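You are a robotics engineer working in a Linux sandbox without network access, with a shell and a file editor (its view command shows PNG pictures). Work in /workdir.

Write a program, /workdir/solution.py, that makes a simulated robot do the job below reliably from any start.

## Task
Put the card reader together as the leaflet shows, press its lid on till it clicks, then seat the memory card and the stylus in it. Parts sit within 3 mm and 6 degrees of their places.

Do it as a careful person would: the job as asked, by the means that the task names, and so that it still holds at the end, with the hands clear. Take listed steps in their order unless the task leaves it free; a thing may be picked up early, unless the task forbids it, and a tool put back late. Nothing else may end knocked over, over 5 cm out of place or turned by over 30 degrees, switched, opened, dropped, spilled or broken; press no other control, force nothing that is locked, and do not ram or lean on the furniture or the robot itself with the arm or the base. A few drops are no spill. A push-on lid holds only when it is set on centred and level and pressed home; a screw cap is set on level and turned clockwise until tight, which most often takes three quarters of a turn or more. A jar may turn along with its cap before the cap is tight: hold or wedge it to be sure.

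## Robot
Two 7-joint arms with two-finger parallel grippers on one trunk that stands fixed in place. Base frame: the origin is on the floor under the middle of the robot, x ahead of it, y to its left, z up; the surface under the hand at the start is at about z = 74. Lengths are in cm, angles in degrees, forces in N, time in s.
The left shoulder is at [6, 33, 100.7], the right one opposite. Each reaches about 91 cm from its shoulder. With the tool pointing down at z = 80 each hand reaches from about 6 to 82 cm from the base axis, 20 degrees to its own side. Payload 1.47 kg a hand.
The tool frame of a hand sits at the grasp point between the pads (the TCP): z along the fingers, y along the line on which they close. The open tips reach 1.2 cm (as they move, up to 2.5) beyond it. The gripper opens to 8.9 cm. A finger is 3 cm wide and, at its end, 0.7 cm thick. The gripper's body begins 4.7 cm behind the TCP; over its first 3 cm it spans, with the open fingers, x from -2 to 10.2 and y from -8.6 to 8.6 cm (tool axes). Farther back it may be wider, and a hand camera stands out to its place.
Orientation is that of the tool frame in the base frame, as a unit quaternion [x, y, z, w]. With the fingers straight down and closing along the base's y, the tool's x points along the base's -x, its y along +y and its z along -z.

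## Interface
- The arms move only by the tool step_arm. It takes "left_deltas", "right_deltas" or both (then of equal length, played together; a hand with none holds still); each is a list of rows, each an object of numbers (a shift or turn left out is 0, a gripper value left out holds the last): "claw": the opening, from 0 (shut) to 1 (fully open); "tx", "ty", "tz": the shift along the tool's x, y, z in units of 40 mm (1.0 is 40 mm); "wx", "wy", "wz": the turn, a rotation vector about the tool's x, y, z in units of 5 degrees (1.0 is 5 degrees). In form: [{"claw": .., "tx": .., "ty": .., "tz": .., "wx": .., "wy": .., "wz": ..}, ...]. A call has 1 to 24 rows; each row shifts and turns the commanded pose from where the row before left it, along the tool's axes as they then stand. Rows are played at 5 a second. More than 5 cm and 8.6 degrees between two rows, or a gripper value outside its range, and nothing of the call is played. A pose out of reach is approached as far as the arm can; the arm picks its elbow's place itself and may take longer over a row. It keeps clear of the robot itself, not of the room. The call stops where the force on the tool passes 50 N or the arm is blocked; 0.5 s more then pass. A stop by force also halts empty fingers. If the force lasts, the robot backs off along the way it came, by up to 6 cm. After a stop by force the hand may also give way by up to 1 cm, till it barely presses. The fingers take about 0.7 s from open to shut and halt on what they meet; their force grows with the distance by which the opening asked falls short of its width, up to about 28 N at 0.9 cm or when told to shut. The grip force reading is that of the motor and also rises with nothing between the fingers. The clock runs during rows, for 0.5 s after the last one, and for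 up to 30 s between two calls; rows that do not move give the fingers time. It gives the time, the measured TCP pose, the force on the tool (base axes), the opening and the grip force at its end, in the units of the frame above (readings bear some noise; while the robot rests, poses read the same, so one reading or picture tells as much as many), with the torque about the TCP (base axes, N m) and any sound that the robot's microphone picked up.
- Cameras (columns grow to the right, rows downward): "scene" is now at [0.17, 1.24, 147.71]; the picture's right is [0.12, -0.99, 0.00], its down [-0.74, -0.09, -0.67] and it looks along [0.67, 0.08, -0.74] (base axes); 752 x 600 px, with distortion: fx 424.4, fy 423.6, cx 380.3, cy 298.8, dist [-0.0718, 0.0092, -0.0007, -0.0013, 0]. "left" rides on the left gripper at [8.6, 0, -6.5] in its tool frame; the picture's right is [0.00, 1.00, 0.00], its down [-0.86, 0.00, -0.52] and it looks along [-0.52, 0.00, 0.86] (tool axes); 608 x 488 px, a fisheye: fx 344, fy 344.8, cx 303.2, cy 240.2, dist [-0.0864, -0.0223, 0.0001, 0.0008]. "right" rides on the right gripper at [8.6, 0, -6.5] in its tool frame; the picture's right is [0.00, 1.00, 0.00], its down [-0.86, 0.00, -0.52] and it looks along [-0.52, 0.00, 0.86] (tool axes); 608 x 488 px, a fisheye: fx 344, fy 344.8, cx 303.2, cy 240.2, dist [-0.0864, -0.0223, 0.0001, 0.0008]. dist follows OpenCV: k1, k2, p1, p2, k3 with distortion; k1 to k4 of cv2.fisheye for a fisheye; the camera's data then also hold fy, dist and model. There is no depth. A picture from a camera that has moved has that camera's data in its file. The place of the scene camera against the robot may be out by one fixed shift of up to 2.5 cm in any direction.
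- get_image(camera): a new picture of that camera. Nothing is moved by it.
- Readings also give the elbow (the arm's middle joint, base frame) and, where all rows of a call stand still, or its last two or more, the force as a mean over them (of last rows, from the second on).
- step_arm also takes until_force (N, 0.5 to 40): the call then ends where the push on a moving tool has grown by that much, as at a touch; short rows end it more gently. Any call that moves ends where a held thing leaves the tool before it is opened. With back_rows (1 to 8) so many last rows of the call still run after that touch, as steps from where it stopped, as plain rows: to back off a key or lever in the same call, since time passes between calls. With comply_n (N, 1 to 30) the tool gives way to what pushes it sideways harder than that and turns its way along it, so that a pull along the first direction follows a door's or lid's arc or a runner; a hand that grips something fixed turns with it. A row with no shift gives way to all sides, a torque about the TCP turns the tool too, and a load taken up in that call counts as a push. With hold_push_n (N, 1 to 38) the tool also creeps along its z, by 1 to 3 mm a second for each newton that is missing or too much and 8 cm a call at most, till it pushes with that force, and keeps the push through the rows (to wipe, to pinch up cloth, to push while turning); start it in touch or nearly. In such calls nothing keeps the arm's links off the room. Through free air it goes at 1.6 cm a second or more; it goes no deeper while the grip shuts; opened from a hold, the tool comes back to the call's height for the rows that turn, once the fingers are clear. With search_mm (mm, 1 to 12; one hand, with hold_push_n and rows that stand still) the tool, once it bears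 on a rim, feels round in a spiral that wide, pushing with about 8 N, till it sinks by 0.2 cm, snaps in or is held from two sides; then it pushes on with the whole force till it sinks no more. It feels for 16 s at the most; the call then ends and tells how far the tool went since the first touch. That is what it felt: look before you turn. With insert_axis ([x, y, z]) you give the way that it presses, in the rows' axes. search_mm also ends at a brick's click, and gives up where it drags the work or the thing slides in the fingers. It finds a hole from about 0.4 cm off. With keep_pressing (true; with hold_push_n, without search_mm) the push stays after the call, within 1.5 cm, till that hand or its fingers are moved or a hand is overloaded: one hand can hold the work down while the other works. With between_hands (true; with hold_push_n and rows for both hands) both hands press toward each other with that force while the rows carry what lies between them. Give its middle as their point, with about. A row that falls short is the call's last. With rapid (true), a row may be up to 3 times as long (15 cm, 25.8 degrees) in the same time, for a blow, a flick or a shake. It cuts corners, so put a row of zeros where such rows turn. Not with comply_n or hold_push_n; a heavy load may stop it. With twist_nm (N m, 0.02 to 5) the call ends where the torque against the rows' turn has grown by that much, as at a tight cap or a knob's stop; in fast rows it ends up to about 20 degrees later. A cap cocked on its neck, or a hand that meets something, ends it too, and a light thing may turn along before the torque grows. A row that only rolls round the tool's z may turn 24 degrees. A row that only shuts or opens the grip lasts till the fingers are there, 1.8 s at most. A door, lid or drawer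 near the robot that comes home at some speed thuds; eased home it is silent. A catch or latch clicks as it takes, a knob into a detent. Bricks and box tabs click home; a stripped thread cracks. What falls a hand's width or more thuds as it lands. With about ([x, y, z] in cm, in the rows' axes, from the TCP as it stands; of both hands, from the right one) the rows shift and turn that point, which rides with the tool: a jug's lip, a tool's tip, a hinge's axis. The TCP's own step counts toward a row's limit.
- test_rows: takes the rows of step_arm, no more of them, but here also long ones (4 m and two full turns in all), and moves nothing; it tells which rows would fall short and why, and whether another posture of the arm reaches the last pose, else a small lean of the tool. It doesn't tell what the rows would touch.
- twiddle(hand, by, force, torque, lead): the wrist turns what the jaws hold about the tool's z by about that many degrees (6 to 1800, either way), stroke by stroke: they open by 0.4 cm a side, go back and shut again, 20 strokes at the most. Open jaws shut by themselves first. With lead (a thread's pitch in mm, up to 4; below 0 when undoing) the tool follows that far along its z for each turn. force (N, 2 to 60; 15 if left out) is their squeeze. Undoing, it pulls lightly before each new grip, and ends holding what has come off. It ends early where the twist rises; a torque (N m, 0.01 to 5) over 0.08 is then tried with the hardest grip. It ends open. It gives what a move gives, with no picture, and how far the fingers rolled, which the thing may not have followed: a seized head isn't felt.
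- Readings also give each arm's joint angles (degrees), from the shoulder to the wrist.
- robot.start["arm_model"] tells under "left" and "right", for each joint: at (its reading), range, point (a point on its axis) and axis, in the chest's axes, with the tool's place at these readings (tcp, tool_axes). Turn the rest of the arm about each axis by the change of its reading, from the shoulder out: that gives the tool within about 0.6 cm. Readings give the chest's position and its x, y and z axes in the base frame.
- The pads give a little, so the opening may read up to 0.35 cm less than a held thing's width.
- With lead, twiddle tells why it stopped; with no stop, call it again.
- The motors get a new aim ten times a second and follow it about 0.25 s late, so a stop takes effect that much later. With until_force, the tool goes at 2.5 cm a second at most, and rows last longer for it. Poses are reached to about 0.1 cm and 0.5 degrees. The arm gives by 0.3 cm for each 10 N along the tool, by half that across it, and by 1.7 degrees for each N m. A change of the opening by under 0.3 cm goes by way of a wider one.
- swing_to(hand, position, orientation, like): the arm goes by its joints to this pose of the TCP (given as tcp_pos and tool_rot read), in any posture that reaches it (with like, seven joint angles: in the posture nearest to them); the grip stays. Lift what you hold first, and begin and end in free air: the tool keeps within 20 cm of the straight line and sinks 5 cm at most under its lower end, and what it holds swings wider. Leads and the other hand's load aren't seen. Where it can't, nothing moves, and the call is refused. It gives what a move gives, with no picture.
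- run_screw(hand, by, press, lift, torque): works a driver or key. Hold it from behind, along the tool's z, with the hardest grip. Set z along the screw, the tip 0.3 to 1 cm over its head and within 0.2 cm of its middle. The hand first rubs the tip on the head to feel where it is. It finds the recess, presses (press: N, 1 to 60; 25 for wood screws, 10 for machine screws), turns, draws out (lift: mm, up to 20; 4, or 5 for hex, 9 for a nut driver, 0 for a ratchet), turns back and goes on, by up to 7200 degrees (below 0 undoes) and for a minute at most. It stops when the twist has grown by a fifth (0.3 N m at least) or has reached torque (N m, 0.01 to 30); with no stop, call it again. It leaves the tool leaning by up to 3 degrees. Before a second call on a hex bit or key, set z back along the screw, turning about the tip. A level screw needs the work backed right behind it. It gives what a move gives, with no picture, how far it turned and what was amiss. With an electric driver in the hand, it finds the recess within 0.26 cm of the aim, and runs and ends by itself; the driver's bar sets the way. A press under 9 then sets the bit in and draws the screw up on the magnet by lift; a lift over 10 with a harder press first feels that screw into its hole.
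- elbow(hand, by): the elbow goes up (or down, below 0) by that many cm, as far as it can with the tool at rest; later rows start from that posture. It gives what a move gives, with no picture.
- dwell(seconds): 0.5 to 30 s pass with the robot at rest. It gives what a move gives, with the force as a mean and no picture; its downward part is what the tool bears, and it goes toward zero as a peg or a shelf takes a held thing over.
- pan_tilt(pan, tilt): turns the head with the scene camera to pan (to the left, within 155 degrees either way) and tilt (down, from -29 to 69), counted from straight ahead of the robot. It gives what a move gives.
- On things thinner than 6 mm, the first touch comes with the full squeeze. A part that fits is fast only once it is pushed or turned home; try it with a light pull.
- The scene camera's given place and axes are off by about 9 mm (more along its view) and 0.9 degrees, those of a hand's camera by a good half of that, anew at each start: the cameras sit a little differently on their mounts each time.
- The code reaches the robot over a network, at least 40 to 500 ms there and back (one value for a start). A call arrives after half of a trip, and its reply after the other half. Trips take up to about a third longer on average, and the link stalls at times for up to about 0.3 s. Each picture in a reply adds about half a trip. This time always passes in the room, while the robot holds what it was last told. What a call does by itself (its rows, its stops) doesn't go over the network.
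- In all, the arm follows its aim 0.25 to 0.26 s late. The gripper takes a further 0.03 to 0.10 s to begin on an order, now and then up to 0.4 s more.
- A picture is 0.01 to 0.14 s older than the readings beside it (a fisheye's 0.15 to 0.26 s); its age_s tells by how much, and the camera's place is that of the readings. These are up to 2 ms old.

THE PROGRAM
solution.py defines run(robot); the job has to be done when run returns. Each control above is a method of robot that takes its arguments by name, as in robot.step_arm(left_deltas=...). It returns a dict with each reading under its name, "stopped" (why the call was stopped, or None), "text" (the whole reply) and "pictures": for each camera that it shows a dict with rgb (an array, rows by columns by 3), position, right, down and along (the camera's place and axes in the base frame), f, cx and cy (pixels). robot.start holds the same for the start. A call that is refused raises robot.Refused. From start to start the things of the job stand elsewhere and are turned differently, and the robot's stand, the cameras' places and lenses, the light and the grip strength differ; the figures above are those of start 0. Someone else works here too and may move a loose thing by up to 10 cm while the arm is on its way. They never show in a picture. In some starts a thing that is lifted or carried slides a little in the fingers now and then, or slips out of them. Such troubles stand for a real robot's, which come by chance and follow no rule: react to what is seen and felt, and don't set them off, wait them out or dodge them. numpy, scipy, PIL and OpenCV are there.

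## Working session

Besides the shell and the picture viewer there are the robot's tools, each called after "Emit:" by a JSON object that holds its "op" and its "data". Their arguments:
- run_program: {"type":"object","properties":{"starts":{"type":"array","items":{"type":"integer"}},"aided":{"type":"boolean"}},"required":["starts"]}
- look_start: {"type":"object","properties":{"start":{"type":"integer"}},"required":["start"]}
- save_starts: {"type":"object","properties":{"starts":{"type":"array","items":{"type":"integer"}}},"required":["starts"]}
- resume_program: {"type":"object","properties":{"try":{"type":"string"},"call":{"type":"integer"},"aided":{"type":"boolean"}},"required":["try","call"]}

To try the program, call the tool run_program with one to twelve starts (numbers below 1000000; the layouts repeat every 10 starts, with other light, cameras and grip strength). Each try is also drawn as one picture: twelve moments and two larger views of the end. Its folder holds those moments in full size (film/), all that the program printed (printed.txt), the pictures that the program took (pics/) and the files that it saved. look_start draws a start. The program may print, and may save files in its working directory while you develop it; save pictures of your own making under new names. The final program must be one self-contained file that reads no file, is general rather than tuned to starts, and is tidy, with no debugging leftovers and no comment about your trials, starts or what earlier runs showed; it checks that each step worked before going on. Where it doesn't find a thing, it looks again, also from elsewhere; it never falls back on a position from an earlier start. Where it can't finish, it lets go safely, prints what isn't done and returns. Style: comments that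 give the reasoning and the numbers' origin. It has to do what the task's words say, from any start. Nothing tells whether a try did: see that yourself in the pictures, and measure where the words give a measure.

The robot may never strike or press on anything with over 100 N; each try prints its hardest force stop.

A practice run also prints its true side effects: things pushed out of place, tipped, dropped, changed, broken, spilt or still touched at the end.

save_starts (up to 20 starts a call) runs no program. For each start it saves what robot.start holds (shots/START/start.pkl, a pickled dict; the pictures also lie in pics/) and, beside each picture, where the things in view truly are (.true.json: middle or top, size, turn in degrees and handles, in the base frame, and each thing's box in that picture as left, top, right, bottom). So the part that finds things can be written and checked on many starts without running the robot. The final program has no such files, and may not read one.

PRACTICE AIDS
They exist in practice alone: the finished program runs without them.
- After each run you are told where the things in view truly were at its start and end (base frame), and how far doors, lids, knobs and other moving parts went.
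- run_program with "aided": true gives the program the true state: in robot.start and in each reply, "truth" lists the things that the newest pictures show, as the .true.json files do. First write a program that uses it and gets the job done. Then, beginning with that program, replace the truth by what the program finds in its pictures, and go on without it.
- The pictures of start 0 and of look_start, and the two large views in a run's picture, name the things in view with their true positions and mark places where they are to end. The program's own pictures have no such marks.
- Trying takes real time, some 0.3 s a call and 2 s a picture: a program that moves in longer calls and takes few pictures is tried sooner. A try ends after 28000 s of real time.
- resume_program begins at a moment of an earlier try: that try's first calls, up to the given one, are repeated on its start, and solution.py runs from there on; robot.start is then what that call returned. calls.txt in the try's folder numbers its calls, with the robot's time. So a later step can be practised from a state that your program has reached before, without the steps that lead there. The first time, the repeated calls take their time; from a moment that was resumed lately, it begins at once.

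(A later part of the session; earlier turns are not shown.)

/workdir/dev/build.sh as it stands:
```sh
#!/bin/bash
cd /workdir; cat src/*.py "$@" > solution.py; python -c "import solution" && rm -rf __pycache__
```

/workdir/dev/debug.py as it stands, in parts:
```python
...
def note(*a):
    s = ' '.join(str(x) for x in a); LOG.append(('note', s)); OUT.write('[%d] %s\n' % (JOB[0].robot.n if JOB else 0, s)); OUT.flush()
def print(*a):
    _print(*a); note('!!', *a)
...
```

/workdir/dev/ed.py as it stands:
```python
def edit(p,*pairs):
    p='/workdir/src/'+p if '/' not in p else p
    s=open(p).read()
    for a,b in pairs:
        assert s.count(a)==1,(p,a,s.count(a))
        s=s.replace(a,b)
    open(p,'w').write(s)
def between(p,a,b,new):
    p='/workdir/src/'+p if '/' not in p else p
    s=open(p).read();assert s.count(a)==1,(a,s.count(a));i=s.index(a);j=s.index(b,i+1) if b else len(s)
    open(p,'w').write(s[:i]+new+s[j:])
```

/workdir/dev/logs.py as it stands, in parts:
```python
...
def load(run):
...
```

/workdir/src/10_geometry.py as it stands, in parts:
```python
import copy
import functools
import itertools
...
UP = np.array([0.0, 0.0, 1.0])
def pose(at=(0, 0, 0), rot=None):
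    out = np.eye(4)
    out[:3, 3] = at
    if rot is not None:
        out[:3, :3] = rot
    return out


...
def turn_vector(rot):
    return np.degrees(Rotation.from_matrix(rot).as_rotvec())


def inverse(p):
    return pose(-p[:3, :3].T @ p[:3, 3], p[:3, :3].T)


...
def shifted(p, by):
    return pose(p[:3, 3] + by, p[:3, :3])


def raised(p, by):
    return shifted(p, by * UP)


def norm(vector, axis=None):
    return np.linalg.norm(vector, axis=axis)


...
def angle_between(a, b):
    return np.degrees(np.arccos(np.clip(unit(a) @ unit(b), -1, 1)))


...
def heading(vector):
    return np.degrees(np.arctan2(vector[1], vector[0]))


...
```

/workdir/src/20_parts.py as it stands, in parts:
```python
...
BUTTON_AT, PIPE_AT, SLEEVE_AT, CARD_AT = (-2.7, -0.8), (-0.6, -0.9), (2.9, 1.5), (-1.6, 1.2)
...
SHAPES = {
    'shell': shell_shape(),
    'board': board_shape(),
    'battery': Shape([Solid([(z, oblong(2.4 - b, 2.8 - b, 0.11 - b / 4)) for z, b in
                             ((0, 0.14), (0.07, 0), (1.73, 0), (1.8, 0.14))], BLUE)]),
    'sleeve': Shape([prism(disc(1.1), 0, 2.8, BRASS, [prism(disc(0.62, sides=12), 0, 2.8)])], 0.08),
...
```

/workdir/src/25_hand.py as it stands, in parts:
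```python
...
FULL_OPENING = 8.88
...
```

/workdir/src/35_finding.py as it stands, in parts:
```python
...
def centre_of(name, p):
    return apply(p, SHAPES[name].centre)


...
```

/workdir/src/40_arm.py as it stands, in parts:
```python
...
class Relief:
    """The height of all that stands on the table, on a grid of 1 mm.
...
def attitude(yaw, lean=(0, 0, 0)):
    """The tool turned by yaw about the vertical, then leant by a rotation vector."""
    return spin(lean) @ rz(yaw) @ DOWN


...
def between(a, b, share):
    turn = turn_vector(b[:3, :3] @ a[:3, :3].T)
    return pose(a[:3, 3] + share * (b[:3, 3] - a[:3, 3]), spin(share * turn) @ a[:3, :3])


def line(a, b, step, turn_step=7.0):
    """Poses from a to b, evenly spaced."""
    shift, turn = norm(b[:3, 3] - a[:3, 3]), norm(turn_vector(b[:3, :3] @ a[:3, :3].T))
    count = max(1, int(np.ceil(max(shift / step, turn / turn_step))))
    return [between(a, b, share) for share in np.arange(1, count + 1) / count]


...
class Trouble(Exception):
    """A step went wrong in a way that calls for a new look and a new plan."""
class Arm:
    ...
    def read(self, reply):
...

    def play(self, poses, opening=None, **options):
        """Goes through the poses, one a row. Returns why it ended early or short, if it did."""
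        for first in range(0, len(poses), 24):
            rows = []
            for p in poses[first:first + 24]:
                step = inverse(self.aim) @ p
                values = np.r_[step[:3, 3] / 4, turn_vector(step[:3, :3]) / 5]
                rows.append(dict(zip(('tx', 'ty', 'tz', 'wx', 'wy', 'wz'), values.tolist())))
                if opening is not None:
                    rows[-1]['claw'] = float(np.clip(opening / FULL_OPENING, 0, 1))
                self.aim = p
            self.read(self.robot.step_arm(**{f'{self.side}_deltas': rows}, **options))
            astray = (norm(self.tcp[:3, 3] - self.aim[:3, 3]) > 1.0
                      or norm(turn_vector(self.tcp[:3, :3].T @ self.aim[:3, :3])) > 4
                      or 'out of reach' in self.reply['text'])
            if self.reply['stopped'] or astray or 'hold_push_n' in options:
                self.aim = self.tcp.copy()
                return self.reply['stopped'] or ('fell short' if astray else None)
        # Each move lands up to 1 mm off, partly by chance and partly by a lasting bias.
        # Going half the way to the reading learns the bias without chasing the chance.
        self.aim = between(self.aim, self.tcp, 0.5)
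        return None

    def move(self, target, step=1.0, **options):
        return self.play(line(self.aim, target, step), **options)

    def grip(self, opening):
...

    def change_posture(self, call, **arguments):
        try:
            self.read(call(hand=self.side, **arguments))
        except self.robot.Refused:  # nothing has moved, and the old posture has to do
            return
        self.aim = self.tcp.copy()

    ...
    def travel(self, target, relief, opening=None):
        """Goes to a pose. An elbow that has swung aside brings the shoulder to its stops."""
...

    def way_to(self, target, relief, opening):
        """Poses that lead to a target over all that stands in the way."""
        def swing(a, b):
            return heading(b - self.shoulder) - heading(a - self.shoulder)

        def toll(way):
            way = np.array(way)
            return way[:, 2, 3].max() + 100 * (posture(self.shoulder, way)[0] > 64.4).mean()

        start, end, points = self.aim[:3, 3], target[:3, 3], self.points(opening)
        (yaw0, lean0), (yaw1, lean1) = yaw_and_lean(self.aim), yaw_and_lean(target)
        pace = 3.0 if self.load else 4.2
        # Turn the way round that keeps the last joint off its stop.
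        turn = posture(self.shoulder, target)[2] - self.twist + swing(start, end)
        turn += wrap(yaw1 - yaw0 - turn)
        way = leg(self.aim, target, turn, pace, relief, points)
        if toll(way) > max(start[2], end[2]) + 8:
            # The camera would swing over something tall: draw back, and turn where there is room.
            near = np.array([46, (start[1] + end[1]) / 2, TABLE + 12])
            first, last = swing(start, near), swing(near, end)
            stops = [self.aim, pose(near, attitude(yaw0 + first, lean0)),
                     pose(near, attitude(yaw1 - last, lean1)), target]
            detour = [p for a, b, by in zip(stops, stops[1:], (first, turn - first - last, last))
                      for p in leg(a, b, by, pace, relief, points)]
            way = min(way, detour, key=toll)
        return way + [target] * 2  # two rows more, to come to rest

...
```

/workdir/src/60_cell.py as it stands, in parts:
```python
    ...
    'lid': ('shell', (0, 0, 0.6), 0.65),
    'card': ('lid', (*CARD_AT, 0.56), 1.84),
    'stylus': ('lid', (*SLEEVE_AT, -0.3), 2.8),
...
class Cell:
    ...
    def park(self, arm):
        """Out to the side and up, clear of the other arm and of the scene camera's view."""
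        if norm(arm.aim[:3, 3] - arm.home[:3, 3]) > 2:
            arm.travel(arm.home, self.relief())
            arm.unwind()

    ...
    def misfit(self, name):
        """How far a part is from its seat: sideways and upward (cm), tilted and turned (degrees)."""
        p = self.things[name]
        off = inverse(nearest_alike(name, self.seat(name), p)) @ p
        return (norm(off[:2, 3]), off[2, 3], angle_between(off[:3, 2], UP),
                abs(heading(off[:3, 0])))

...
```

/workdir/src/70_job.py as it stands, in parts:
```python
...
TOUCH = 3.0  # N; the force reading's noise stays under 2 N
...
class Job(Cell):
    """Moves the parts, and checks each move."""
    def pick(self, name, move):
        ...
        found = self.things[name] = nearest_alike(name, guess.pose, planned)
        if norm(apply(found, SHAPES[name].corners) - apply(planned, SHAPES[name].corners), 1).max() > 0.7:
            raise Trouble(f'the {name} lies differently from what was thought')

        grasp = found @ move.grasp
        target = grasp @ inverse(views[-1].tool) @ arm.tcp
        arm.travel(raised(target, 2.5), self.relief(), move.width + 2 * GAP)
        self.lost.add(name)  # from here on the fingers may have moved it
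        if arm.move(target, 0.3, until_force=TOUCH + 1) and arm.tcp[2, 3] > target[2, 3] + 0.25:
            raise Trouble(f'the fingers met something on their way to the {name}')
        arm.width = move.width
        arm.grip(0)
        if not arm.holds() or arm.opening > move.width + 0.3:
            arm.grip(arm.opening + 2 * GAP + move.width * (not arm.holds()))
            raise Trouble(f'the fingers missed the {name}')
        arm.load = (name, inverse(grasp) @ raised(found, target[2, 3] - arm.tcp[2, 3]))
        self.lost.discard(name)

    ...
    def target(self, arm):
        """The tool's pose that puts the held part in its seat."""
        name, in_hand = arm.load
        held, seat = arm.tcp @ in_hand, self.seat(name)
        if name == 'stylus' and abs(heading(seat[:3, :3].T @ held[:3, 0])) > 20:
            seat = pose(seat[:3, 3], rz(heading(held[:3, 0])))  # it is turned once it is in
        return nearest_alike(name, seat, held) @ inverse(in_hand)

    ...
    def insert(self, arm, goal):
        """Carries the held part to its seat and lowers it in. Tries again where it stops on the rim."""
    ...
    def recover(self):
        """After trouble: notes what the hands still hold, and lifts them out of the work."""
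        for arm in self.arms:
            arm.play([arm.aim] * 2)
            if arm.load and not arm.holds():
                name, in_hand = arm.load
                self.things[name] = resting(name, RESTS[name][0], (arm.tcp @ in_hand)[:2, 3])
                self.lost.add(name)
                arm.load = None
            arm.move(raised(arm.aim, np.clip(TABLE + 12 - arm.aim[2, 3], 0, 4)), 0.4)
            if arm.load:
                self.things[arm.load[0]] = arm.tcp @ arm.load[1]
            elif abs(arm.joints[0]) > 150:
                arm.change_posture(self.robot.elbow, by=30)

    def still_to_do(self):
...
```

```bash
cd /workdir; cat > dev/x4.py <<'E'

def experiment(robot):
    job = Job(robot); arm = job.arms[0]; rng = np.random.default_rng(1)
    rel = Relief({})
    for a in job.arms: a.travel(a.home, rel)
    q = lambda p: dict(position=p[:3, 3].tolist(), orientation=Rotation.from_matrix(p[:3, :3]).as_quat().tolist())
    for p, like in ((arm.home, [-32, 0, 0, 116, 0, 64, -90]), (shifted(arm.home, [0, -3, 0]), [-32, 3, 0, 116, 0, 64, -90]), (arm.home, [-120, 0, 88, 116, 0, 64, -90]), (arm.home, [110, 0, -142, 116, 0, 64, -90]), (arm.home, [-32, 0, 0, 116, 0, 64, -90])):
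        try:
            r = robot.swing_to(hand='left', like=like, **q(p)); arm.read(r); arm.aim = arm.tcp.copy(); note('like', like, r['time_s'])
        except robot.Refused as e: note('refused', e)
    def raw(poses, **o):
        rows = []
        for p in poses:
            s = inverse(arm.cmd) @ p; v = np.r_[s[:3, 3] / 4, turn_vector(s[:3, :3]) / 5]
            rows.append(dict(zip(('tx', 'ty', 'tz', 'wx', 'wy', 'wz'), v.tolist()))); arm.cmd = p
        arm.read(robot.step_arm(left_deltas=rows, **o)); return 10 * (arm.tcp - arm.cmd)[:3, 3]
    arm.travel(pose([50, 5, 92], attitude(0)), rel)
    arm.change_posture(robot.elbow, by=30); arm.cmd = arm.tcp.copy()
    for k in range(16):
        T = pose([rng.uniform(44, 60), rng.uniform(-10, 12), 90], attitude(rng.uniform(-60, 60)))
        out = [raw(line(arm.cmd, raised(T, 2.5), 3) + [raised(T, 2.5)] * 2)]
        step = (0.3, 0.12)[k % 2]
        out.append(raw(line(arm.cmd, T, step), until_force=4))
        out.append(raw([T] * 2))
        gain = (0.5, 1)[k // 2 % 2]
        for i in range(3):
            e = (arm.tcp - T)[:3, 3]
            raw([shifted(arm.cmd, -gain * e)] * 2); out.append(10 * (arm.tcp - T)[:3, 3])
        note('step', step, 'gain', gain, *[np.round(o, 1) for o in out])
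E
dev/build.sh dev/debug.py dev/x4.py
```

```text
(no output)
```

Emit:
{"op": "run_program", "data": {"starts": [7,0], "aided": true}}

```text
start 7: the program ran to its end; ended at 216 s after 106 calls; force stops 0; side effects: none; picture: runs/012_start7/film.png
truly, at the start (base frame, cm): reader shell middle [44.7, -11.9, 74.6], turned 78.0 degrees; circuit board middle [70.4, 5.5, 74.8], turned -146.0 degrees; battery pack middle [58.3, 6.6, 74.9], turned 120.0 degrees; brass sleeve middle [67.4, -4.6, 75.4], turned 93.0 degrees; red button middle [72.7, 11.3, 75.1], turned 18.0 degrees; light pipe middle [58.7, -6.4, 75.2], turned 32.0 degrees; memory card middle [72.0, -13.5, 76.0], turned -90.0 degrees; reader stylus tool middle [85.6, -24.5, 75.0], turned 28.0 degrees; reader lid middle [50.9, 16.5, 75.2], turned -72.0 degrees
truly, at the end (base frame, cm): reader shell middle [44.7, -11.9, 74.6], turned 78.0 degrees; circuit board middle [70.4, 5.5, 74.8], turned -146.0 degrees; battery pack middle [58.3, 6.6, 74.9], turned 120.0 degrees; red button middle [72.7, 11.3, 75.1], turned 18.0 degrees; light pipe middle [58.7, -6.4, 75.2], turned 32.0 degrees; memory card middle [72.0, -13.5, 76.0], turned -90.0 degrees; reader stylus tool middle [85.6, -24.5, 75.0], turned 28.0 degrees; reader lid middle [50.9, 16.5, 75.2], turned -72.0 degrees; leaflet middle [93.2, -1.8, 87.3], turned -83.0 degrees
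calls 106 real 84 cpu 2

start 0: the program ran to its end; ended at 66 s after 32 calls; force stops 0; side effects: none; picture: runs/012_start0/film.png
truly, at the start (base frame, cm): reader shell middle [67.7, -1.1, 74.6], turned -98.0 degrees; circuit board middle [58.3, -1.9, 74.8], turned -156.0 degrees; battery pack middle [53.8, 14.2, 74.9], turned -7.0 degrees; brass sleeve middle [49.3, -4.8, 75.4], turned -64.0 degrees; red button middle [52.3, -0.2, 75.1], turned 164.0 degrees; light pipe middle [68.4, -18.6, 75.2], turned -106.0 degrees; memory card middle [72.0, -13.5, 76.0], turned -90.0 degrees; reader stylus tool middle [68.7, -2.4, 75.6], turned -13.0 degrees; reader lid middle [72.2, 12.4, 75.2], turned -98.0 degrees
truly, at the end (base frame, cm): reader shell middle [67.7, -1.1, 74.6], turned -98.0 degrees; circuit board middle [58.3, -1.9, 74.8], turned -156.0 degrees; battery pack middle [53.8, 14.2, 74.9], turned -7.0 degrees; brass sleeve middle [49.3, -4.8, 75.4], turned -64.0 degrees; red button middle [52.3, -0.2, 75.1], turned 164.0 degrees; light pipe middle [68.4, -18.6, 75.2], turned -106.0 degrees; memory card middle [72.0, -13.5, 76.0], turned -90.0 degrees; reader stylus tool middle [68.7, -2.4, 75.6], turned -13.0 degrees; reader lid middle [72.2, 12.4, 75.2], turned -98.0 degrees
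Traceback (most recent call last):
  File "solution.py", line 2118, in run
    try: (globals().get('experiment') or _run)(Tap(robot))
         ~~~~~~~~~~~~~~~~~~~~~~~~~~~~~~~~~~~~~^^^^^^^^^^^^
  File "solution.py", line 2148, in experiment
    raw([shifted(arm.cmd, -gain * e)] * 2); out.append(10 * (arm.tcp - T)[:3, 3])
    ~~~^^^^^^^^^^^^^^^^^^^^^^^^^^^^^^^^^^^
  File "solution.py", line 2136, in raw
    arm.read(robot.step_arm(left_deltas=rows, **o)); return 10 * (arm.tcp - arm.cmd)[:3, 3]
             ~~~~~~~~~~~~~~^^^^^^^^^^^^^^^^^^^^^^^
  File "solution.py", line 2057, in call
    r = f(**kw); s.n += 1
Refused: row 1 steps farther than a row can; nothing moved

calls 31 real 25 cpu 1
```

```bash
cd /workdir; cat runs/012_start7/notes.txt runs/012_start0/notes.txt | cut -c1-200
```

```text
[3]     swing_to left [33.0, 0.1, -64.9, 115.9, -0.2, 64.0, -89.9]
[3] like [-32, 0, 0, 116, 0, 64, -90] 12.6
[4]     swing_to left [-24.2, -3.0, -4.4, 119.5, -0.3, 63.4, -86.6]
[4] like [-32, 3, 0, 116, 0, 64, -90] 15.0
[5]     swing_to left [-86.5, -0.1, 54.4, 116.1, 0.1, 63.9, -90.1]
[5] like [-120, 0, 88, 116, 0, 64, -90] 17.7
[6]     swing_to left [-86.4, -0.2, 54.4, 116.1, 0.2, 63.9, -90.1]
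[6] like [110, 0, -142, 116, 0, 64, -90] 22.4
[7]     swing_to left [-86.4, -0.2, 54.4, 116.1, 0.2, 63.9, -90.1]
[7] like [-32, 0, 0, 116, 0, 64, -90] 24.6
[9]     elbow left [-11.2, 17.3, 47.9, 109.1, -14.5, 60.2, -137.2]
[9]    TEXT ['left hand out of reach, approached as far as the arm can: row 1']
[10]     elbow left [9.3, 13.2, 24.9, 109.3, -6.2, 59.0, -143.0]
[10]    TEXT ['left hand out of reach, approached as far as the arm can: row 1']
[16] step 0.3 gain 0.5 [ 0.3 -0.  -1.4] [-1.1 -0.2 -3.2] [-1.4  0.1 -3.2] [-0.6  0.1 -1.1] [ 0.6 -0.8 -0.2] [ 0.5  0.2 -0.2]
[22] step 0.12 gain 0.5 [-3.1 -0.2 -2.1] [-0.7  0.4 -2.9] [-0.7  0.4 -2.8] [-0.1  0.3 -1.2] [ 0.6  0.4 -1.1] [ 0.6  0.6 -0.1]
[28] step 0.3 gain 1 [-0.5 -1.2 -1.9] [ 0.4  0.5 -2.4] [ 0.3  0.3 -2. ] [ 0.5 -0.6  0. ] [-0.8  1.   0.2] [-0.5 -0.1 -0.9]
[34] step 0.12 gain 1 [ 1.9 -2.2 -2.9] [ 0.5 -0.2 -2.7] [ 0.4  0.  -2.9] [-0.4 -0.1  0. ] [0.6 0.  0.3] [-0.7 -0.1 -0.9]
[40] step 0.3 gain 0.5 [ 0.5 -0.4 -4.2] [ 0.9  0.4 -2.5] [ 0.9  0.4 -2.3] [ 0.  -0.5 -1.5] [ 0.7 -0.2 -0.3] [-0.5  0.5 -0.3]
[46] step 0.12 gain 0.5 [-1.7  1.3 -3.6] [-0.9 -0.7 -2.6] [-0.9 -0.8 -2.4] [-0.1  0.5 -1.6] [ 0.8  0.5 -0.4] [-0.2  0.8  0.6]
[52] step 0.3 gain 1 [-0.9  0.2 -2.6] [-0.8  0.6 -3.8] [-0.6  0.6 -3.4] [ 0.6 -0.3  0. ] [-0.9  0.6 -0.5] [ 0.5 -0.3  0.6]
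[58] step 0.12 gain 1 [ 1.1  0.1 -2.2] [ 0.   0.2 -3.8] [ 0.1  0.2 -3.5] [ 1.   0.2 -0.2] [-0.1  0.1 -0.4] [-1.2  0.2 -0.4]
[64] step 0.3 gain 0.5 [-0.4 -0.6 -3.7] [-1.  -0.5 -3.1] [-0.5 -0.4 -2.9] [-0.5 -0.4 -2.9] [-0.3 -0.5 -0.9] [ 0.4 -0.4 -0.1]
[70] step 0.12 gain 0.5 [-0.8 -1.5 -4.6] [-0.7  0.7 -3.9] [-0.8  0.5 -3.8] [-0.9  0.5 -1.7] [-1.  -0.5 -0.7] [-0.1  0.7 -0.8]
[76] step 0.3 gain 1 [-0.4  0.2 -3.8] [-0.5  0.  -4.1] [-0.4 -0.1 -3.6] [-0.4  0.1  0.1] [-0.5  0.1 -0.1] [ 0.4  0.3 -0.3]
[82] step 0.12 gain 1 [-1.1  1.3 -4.7] [ 0.2 -1.5 -4. ] [ 0.3 -1.5 -3.9] [ 0.   1.1 -0.7] [0.1 0.  0.3] [-1.   0.   0.5]
[88] step 0.3 gain 0.5 [-0.2  3.4 -5.2] [-0.5  0.9 -3.9] [-0.3  0.9 -3.6] [ 0.1 -0.2 -1.5] [-0.1 -0.2 -0.5] [-0.3  1.3 -1.7]
[94] step 0.12 gain 0.5 [-0.4  1.1 -2.5] [-0.1  0.5 -4.4] [-0.1  0.5 -4.2] [-0.2  0.4 -2.1] [-0.2  0.2 -1.3] [-0.5  0.8  0. ]
[100] step 0.3 gain 1 [ 1.9  0.4 -5.2] [-0.2 -0.1 -3.8] [-0.1 -0.2 -3.3] [-1.2  0.6 -1.5] [ 0.4 -0.5  0. ] [-0.7  0.4  1. ]
[106] step 0.12 gain 1 [-1.6  0.2 -5.4] [-0.5  0.2 -4.8] [-0.6  0.1 -4.6] [ 0.3  0.6 -0.9] [-0.6 -0.6  1.1] [ 0.1 -0.3 -1.2]
[3]     swing_to left [27.6, -0.6, -59.3, 116.4, -0.8, 63.6, -89.4]
[3] like [-32, 0, 0, 116, 0, 64, -90] 12.0
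[4]     swing_to left [-12.9, -2.8, -15.5, 119.0, -0.8, 63.9, -86.0]
[4] like [-32, 3, 0, 116, 0, 64, -90] 14.0
[5]     swing_to left [-90.8, 0.0, 59.0, 115.9, -0.3, 64.1, -89.6]
[5] like [-120, 0, 88, 116, 0, 64, -90] 16.7
[6]     swing_to left [-90.7, 0.0, 59.0, 115.9, -0.3, 64.1, -89.6]
[6] like [110, 0, -142, 116, 0, 64, -90] 21.2
[7]     swing_to left [-90.7, 0.0, 59.0, 115.9, -0.3, 64.1, -89.6]
[7] like [-32, 0, 0, 116, 0, 64, -90] 23.1
[9]     elbow left [-101.1, -18.0, 128.8, 109.5, 16.5, 59.9, -159.4]
[9]    TEXT ['left hand out of reach, approached as far as the arm can: row 1']
[10]     elbow left [-116.2, -14.0, 146.1, 109.8, 9.5, 58.7, -154.4]
[10]    TEXT ['left hand out of reach, approached as far as the arm can: row 1']
[11]    TEXT ['left hand out of reach, approached as far as the arm can: row 5 (row 5: joint 3, 7 at its end (1 is at the shoulder); short by 0.9 cm and 6.0 degrees)']
[15]    TEXT ['left hand out of reach, approached as far as the arm can: row 1 (row 1: joint 3, 7 at its end (1 is at the shoulder); short by 1.0 cm and 1.0 degrees)']
[16] step 0.3 gain 0.5 [-10.1 -26.2  -2.2] [-10.8 -26.5  -2.1] [-10.6 -26.6  -1.7] [-11.2 -13.8  -0.8] [-11.1 -13.9  -0.9] [-7.6 -4.9  0.3]
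[22] step 0.12 gain 0.5 [31.1 -3.5 -2.4] [29.7 -4.6 -3.3] [29.7 -4.7 -3.2] [14.4 -6.5 -2. ] [ 6.2 -6.6 -0.6] [ 2.9 -5.  -0.7]
[28] step 0.3 gain 1 [ 21.9 -12.9  -2.4] [ 23.9 -11.8  -2.7] [ 24.  -11.8  -2.5] [-2.9 -8.6 -0.7] [-3.4  0.1  0.1] [-0.   1.7 -0.2]
[31] !! Traceback (most recent call last):
  File "solution.py", line 2118, in run
    try: (globals().get('experiment') or _run)(Tap(robot))
         ~~~~~~~~~~~~~~~~~~~~~~~~~~~~~~~~~~~~~^^^^^^^^^^^^
  File "solution.py", line 2148, in experiment
    raw([shifted(arm.cmd, -gain * e)] * 2); out.append(10 * (arm.tcp - T)[:3, 3])
    ~~~^^^^^^^^^^^^^^^^^^^^^^^^^^^^^^^^^^^
  File "solution.py", line 2136, in raw
    arm.read(robot.step_arm(left_deltas=rows, **o)); return 10 * (arm.tcp - arm.cmd)[:3, 3]
             ~~~~~~~~~~~~~~^^^^^^^^^^^^^^^^^^^^^^^
  File "solution.py", line 2057, in call
    r = f(**kw); s.n += 1
    return self._answer()
           ~~~~~~~~~~~~^^
Refused: row 1 steps farther than a row can; nothing moved
```

```bash
cd /workdir; python - <<'E'
import sys;sys.path.insert(0,'dev')
from logs import *
for run,ns in (('012_start7',range(7,13)),('012_start0',range(7,11))):
  V,C=load(run)
  for n in ns:
    c=C[n];r=c[4]
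    print(n,c[2][:5],c[3].get('left_deltas'),r['left_tcp_pos'],'t',r['time_s'],r['left_joint angles'],r['left_elbow'],r['stopped'])
print(C[9][4]['text'][:300])
E
```

```text
7 swing None [45.93, 57.9, 97.31] t 24.6 [-86.4, -0.2, 54.4, 116.1, 0.2, 63.9, -90.1] [10.61, 35.9, 129.92] None
8 step_ 21 [49.9, 5.04, 92.29] t 29.7 [-26.0, 26.2, 66.9, 108.2, -26.8, 63.7, -128.7] [21.42, 34.98, 126.25] None
9 elbow None [49.9, 5.08, 92.29] t 31.1 [-11.2, 17.3, 47.9, 109.1, -14.5, 60.2, -137.2] [18.57, 31.72, 127.68] None
10 elbow None [49.89, 5.03, 92.29] t 32.7 [9.3, 13.2, 24.9, 109.3, -6.2, 59.0, -143.0] [16.57, 28.76, 128.23] None
11 step_ 9 [52.22, 10.91, 92.36] t 35.4 [-39.1, 29.2, 74.4, 110.3, -31.4, 64.5, -175.0] [21.44, 39.02, 125.37] None
12 step_ 9 [52.08, 10.89, 89.68] t 38.1 [-40.0, 36.4, 76.7, 111.9, -39.8, 64.4, -169.5] [23.28, 40.83, 123.54] None
7 swing None [45.92, 57.85, 97.34] t 23.1 [-90.7, 0.0, 59.0, 115.9, -0.3, 64.1, -89.6] [10.55, 35.88, 129.92] None
8 step_ 21 [49.85, 5.05, 92.18] t 27.9 [-93.1, -22.2, 118.9, 109.2, 22.6, 61.5, -163.6] [11.46, 19.95, 126.87] None
9 elbow None [49.86, 5.07, 92.2] t 28.9 [-101.1, -18.0, 128.8, 109.5, 16.5, 59.9, -159.4] [12.55, 21.82, 127.52] None
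10 elbow None [49.85, 5.05, 92.2] t 30.1 [-116.2, -14.0, 146.1, 109.8, 9.5, 58.7, -154.4] [13.63, 24.01, 128.27] None
time_s: 28.9
left_tcp_pos: [49.86, 5.07, 92.2]
left_tool_rot: [0.001, 1.0, -0.003, -0.001]
left_wrist_force: [-0.7, 0.3, 0.1]
left_ft_torque: [0.02, 0.02, -0.01]
left_grip_width: 8.89
left_finger_force: 0.0
left_joint angles: [-101.1, -18.0, 128.8, 109.5, 16.5, 59.9, -159.4]
left_elbow: [12.55, 21.8
```

```bash
cd /workdir/dev; python - <<'E'
from ed import *
between('40_arm.py','    def play(','    def move(','''    def play(self, poses, opening=None, **options):
        """Goes through the poses, one a row. Returns why it ended early or short, if it did."""
        length = norm(np.diff([p[:3] for p in [self.aim] + poses], axis=0) * [20, 20, 20, 1], (1, 2)).sum()
        for first in range(0, len(poses), 24):
            rows = []
            for p in poses[first:first + 24]:
                step = inverse(self.aim) @ p
                values = np.r_[step[:3, 3] / 4, turn_vector(step[:3, :3]) / 5]
                rows.append(dict(zip(('tx', 'ty', 'tz', 'wx', 'wy', 'wz'), values.tolist())))
                if opening is not None:
                    rows[-1]['claw'] = float(np.clip(opening / FULL_OPENING, 0, 1))
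                self.aim = p
            self.read(self.robot.step_arm(**{f'{self.side}_deltas': rows}, **options))
            astray = (norm(self.tcp[:3, 3] - self.aim[:3, 3]) > 1.0
                      or norm(turn_vector(self.tcp[:3, :3].T @ self.aim[:3, :3])) > 4
                      or 'out of reach' in self.reply['text'])
            if self.reply['stopped'] or astray or 'hold_push_n' in options:
                self.aim = self.tcp.copy()
                return self.reply['stopped'] or ('fell short' if astray else None)
        # By chance, long moves land up to 3 mm off and short ones about 0.6 mm. So it is
        # the short ones that tell a lasting gap between the commanded and the true pose.
        if 0.05 < length < 4.5:
            self.aim = between(self.aim, self.tcp, 0.6)
        return None

''')
between('40_arm.py','    def change_posture(','    def way_to(','''    def raise_elbow(self):
        with contextlib.suppress(self.robot.Refused):  # it is on top already
            self.read(self.robot.elbow(hand=self.side, by=30))

    def unwind(self):
        """At home: takes back the turns that the shoulder gathers on its ways."""
        if abs(self.joints[2]) > 20 and not self.load:
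            near = shifted(self.home, [0, -3 * self.sign, 0])  # a swing needs somewhere to go
            with contextlib.suppress(self.robot.Refused):  # then the old posture has to do
                self.read(self.robot.swing_to(
                    hand=self.side, position=near[:3, 3].tolist(), like=self.HOME_JOINTS,
                    orientation=Rotation.from_matrix(near[:3, :3]).as_quat().tolist()))
                self.aim = self.tcp.copy()

    def travel(self, target, relief, opening=None):
        """Goes to a pose. An elbow that has swung aside brings the shoulder to its stops."""
        for _ in range(3):
            stopped = self.play(self.way_to(target, relief, opening), opening)
            if stopped not in (None, 'fell short'):
                break
            if stopped or abs(self.joints[2]) > 60 and target is not self.home:
                self.raise_elbow()
            if not stopped:
                return
        raise Trouble(f'the {self.side} arm did not arrive: {stopped}')

''')
edit('10_geometry.py',("import copy\n","import contextlib\nimport copy\n"))
edit('70_job.py',("""            elif abs(arm.joints[0]) > 150:
                arm.change_posture(self.robot.elbow, by=30)
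""",""),
("""        if arm.move(target, 0.3, until_force=TOUCH + 1) and arm.tcp[2, 3] > target[2, 3] + 0.25:
            raise Trouble(f'the fingers met something on their way to the {name}')
""","""        stopped = arm.move(target, 0.3, until_force=TOUCH + 1)
        for _ in range(2):
            if not stopped and norm(arm.tcp[:3, 3] - target[:3, 3]) > 0.1:
                stopped = arm.play([target] * 2, until_force=TOUCH + 1)
        if stopped and arm.tcp[2, 3] > target[2, 3] + 0.2:
            raise Trouble(f'the fingers met something on their way to the {name}')
"""))
edit('60_cell.py',("arm.home[:3, 3]) > 2:","arm.home[:3, 3]) > 4:"),
("'card': ('lid', (*CARD_AT, 0.56), 1.84),","'card': ('lid', (*CARD_AT, 0.4), 2.0),"),
("""        return (norm(off[:2, 3]), off[2, 3], angle_between(off[:3, 2], UP),
                abs(heading(off[:3, 0])))""","""        shift = centre_of(name, off) - SHAPES[name].centre
        return norm(shift[:2]), shift[2], angle_between(off[:3, 2], UP), abs(heading(off[:3, 0]))"""))
E
cd /workdir; cat > dev/x4.py <<'E'

def experiment(robot):
    job = Job(robot); rel = Relief({})
    q = lambda p: dict(position=p[:3, 3].tolist(), orientation=Rotation.from_matrix(p[:3, :3]).as_quat().tolist())
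    for a in job.arms: job.park(a); note('parked', a.joints)
    for arm in job.arms:
        for like in ([-140, 0, 108, 116, 0, 64, -90], [100, 0, -132, 116, 0, 64, -90], [150, 0, -170, 116, 0, 64, -90]):
            try:
                arm.travel(shifted(arm.home, [0, -6 * arm.sign, 0]), rel)
                r = robot.swing_to(hand=arm.side, like=like, **q(arm.home)); arm.read(r); arm.aim = arm.tcp.copy()
                arm.travel(pose([50, 5 * arm.sign, 92], attitude(0)), rel); note('out', arm.joints)
            except (robot.Refused, Trouble) as e: note('refused', e)
            try: job.park(arm); note('parked', arm.joints, arm.reply['time_s'])
            except Trouble as e: note('trouble', e)
            try:
                arm.travel(pose([50, 5 * arm.sign, 92], attitude(0)), rel); note('out again', arm.joints); job.park(arm)
            except Trouble as e: note('trouble', e)
E
dev/build.sh dev/debug.py dev/x4.py
```

```text
(no output)
```

Emit:
{"op": "run_program", "data": {"starts": [0], "aided": true}}

```text
start 0: the program ran to its end; ended at 188 s after 52 calls; force stops 0; side effects: none; picture: runs/013_start0/film.png
truly, at the start (base frame, cm): reader shell middle [67.7, -1.1, 74.6], turned -98.0 degrees; circuit board middle [58.3, -1.9, 74.8], turned -156.0 degrees; battery pack middle [53.8, 14.2, 74.9], turned -7.0 degrees; brass sleeve middle [49.3, -4.8, 75.4], turned -64.0 degrees; red button middle [52.3, -0.2, 75.1], turned 164.0 degrees; light pipe middle [68.4, -18.6, 75.2], turned -106.0 degrees; memory card middle [72.0, -13.5, 76.0], turned -90.0 degrees; reader stylus tool middle [68.7, -2.4, 75.6], turned -13.0 degrees; reader lid middle [72.2, 12.4, 75.2], turned -98.0 degrees
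truly, at the end (base frame, cm): reader shell middle [67.7, -1.1, 74.6], turned -98.0 degrees; circuit board middle [58.3, -1.9, 74.8], turned -156.0 degrees; battery pack middle [53.8, 14.2, 74.9], turned -7.0 degrees; brass sleeve middle [49.3, -4.8, 75.4], turned -64.0 degrees; red button middle [52.3, -0.2, 75.1], turned 164.0 degrees; light pipe middle [68.4, -18.6, 75.2], turned -106.0 degrees; memory card middle [72.0, -13.5, 76.0], turned -90.0 degrees; reader stylus tool middle [68.7, -2.4, 75.6], turned -13.0 degrees; reader lid middle [72.2, 12.4, 75.2], turned -98.0 degrees
calls 52 real 75 cpu 4
```

```bash
cd /workdir; grep -v "reach.*row 1'" runs/013_start0/notes.txt | cut -c1-200
```

```text
[2]     swing_to left [-28.5, -3.1, -0.3, 119.4, 0.1, 63.4, -86.8]
[2] parked [-28.5, -3.1, -0.3, 119.4, 0.1, 63.4, -86.8]
[4]     swing_to right [-25.0, -2.8, -3.5, 119.0, -0.4, 63.8, -86.5]
[4] parked [-25.0, -2.8, -3.5, 119.0, -0.4, 63.8, -86.5]
[6]     swing_to left [-117.7, 1.0, 86.2, 115.8, -1.4, 64.3, -88.9]
[8]     elbow left [-113.8, -14.7, 143.5, 109.6, 10.3, 58.4, -154.8]
[8] out [-113.8, -14.7, 143.5, 109.6, 10.3, 58.4, -154.8]
[10]     swing_to left [-43.4, -2.8, 14.4, 119.1, 0.5, 63.8, -87.2]
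[10] parked [-43.4, -2.8, 14.4, 119.1, 0.5, 63.8, -87.2] 32.3
[11] out again [-7.0, 16.3, 43.3, 109.4, -13.3, 59.1, -138.0]
[14]     swing_to left [61.7, -1.4, -93.1, 115.8, -1.5, 64.2, -88.9]
[15] out [73.6, 17.1, -45.1, 109.1, 14.2, 59.4, -157.3]
[17]     swing_to left [-24.8, -2.8, -4.0, 119.1, -0.2, 63.8, -86.5]
[17] parked [-24.8, -2.8, -4.0, 119.1, -0.2, 63.8, -86.5] 59.4
[18] out again [6.7, 14.3, 28.3, 109.1, -7.9, 58.6, -142.0]
[21]     swing_to left [106.6, -0.2, -138.5, 115.7, 0.0, 64.4, -90.1]
[23]     elbow left [161.4, -21.2, -122.8, 109.0, -21.1, 60.7, -132.7]
[23] out [161.4, -21.2, -122.8, 109.0, -21.1, 60.7, -132.7]
[25]     swing_to left [147.5, 3.0, -176.4, 119.3, 0.5, 63.6, -87.0]
[25] parked [147.5, 3.0, -176.4, 119.3, 0.5, 63.6, -87.0] 89.1
[27]     elbow left [162.8, -21.5, -124.4, 108.0, -20.2, 61.6, -133.4]
[27] out again [162.8, -21.5, -124.4, 108.0, -20.2, 61.6, -133.4]
[29]     swing_to left [-23.5, -3.0, -5.3, 119.4, 0.0, 63.5, -86.9]
[31]     swing_to right [-116.6, -0.4, 84.6, 116.0, 0.3, 64.0, -90.0]
[33]     elbow right [-121.9, -13.5, 152.5, 109.9, 7.3, 58.2, -152.7]
[33] out [-121.9, -13.5, 152.5, 109.9, 7.3, 58.2, -152.7]
[35]     swing_to right [-33.6, -2.8, 4.9, 119.2, -0.1, 63.8, -86.6]
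[35] parked [-33.6, -2.8, 4.9, 119.2, -0.1, 63.8, -86.6] 122.0
[36] out again [3.4, 13.7, 31.0, 109.7, -8.0, 58.2, -142.1]
[39]     swing_to right [60.2, -1.0, -91.9, 115.9, -0.9, 64.1, -89.4]
[40] out [73.1, 17.0, -44.6, 109.4, 13.8, 59.3, -157.4]
[42]     swing_to right [-18.5, -2.9, -10.0, 119.2, -0.6, 63.7, -86.1]
[42] parked [-18.5, -2.9, -10.0, 119.2, -0.6, 63.7, -86.1] 148.8
[43] out again [15.5, 12.7, 18.3, 109.6, -4.6, 58.5, -144.2]
[46]     swing_to right [106.6, -0.2, -138.6, 115.7, 0.0, 64.3, -89.9]
[48]     elbow right [160.5, -20.8, -122.0, 109.9, -20.8, 60.4, -132.8]
[48] out [160.5, -20.8, -122.0, 109.9, -20.8, 60.4, -132.8]
[50]     swing_to right [-29.0, -2.9, 0.2, 119.3, 0.1, 63.6, -87.0]
[50] parked [-29.0, -2.9, 0.2, 119.3, 0.1, 63.6, -87.0] 178.3
[51] out again [7.1, 14.2, 27.1, 109.0, -7.2, 58.7, -142.6]
```

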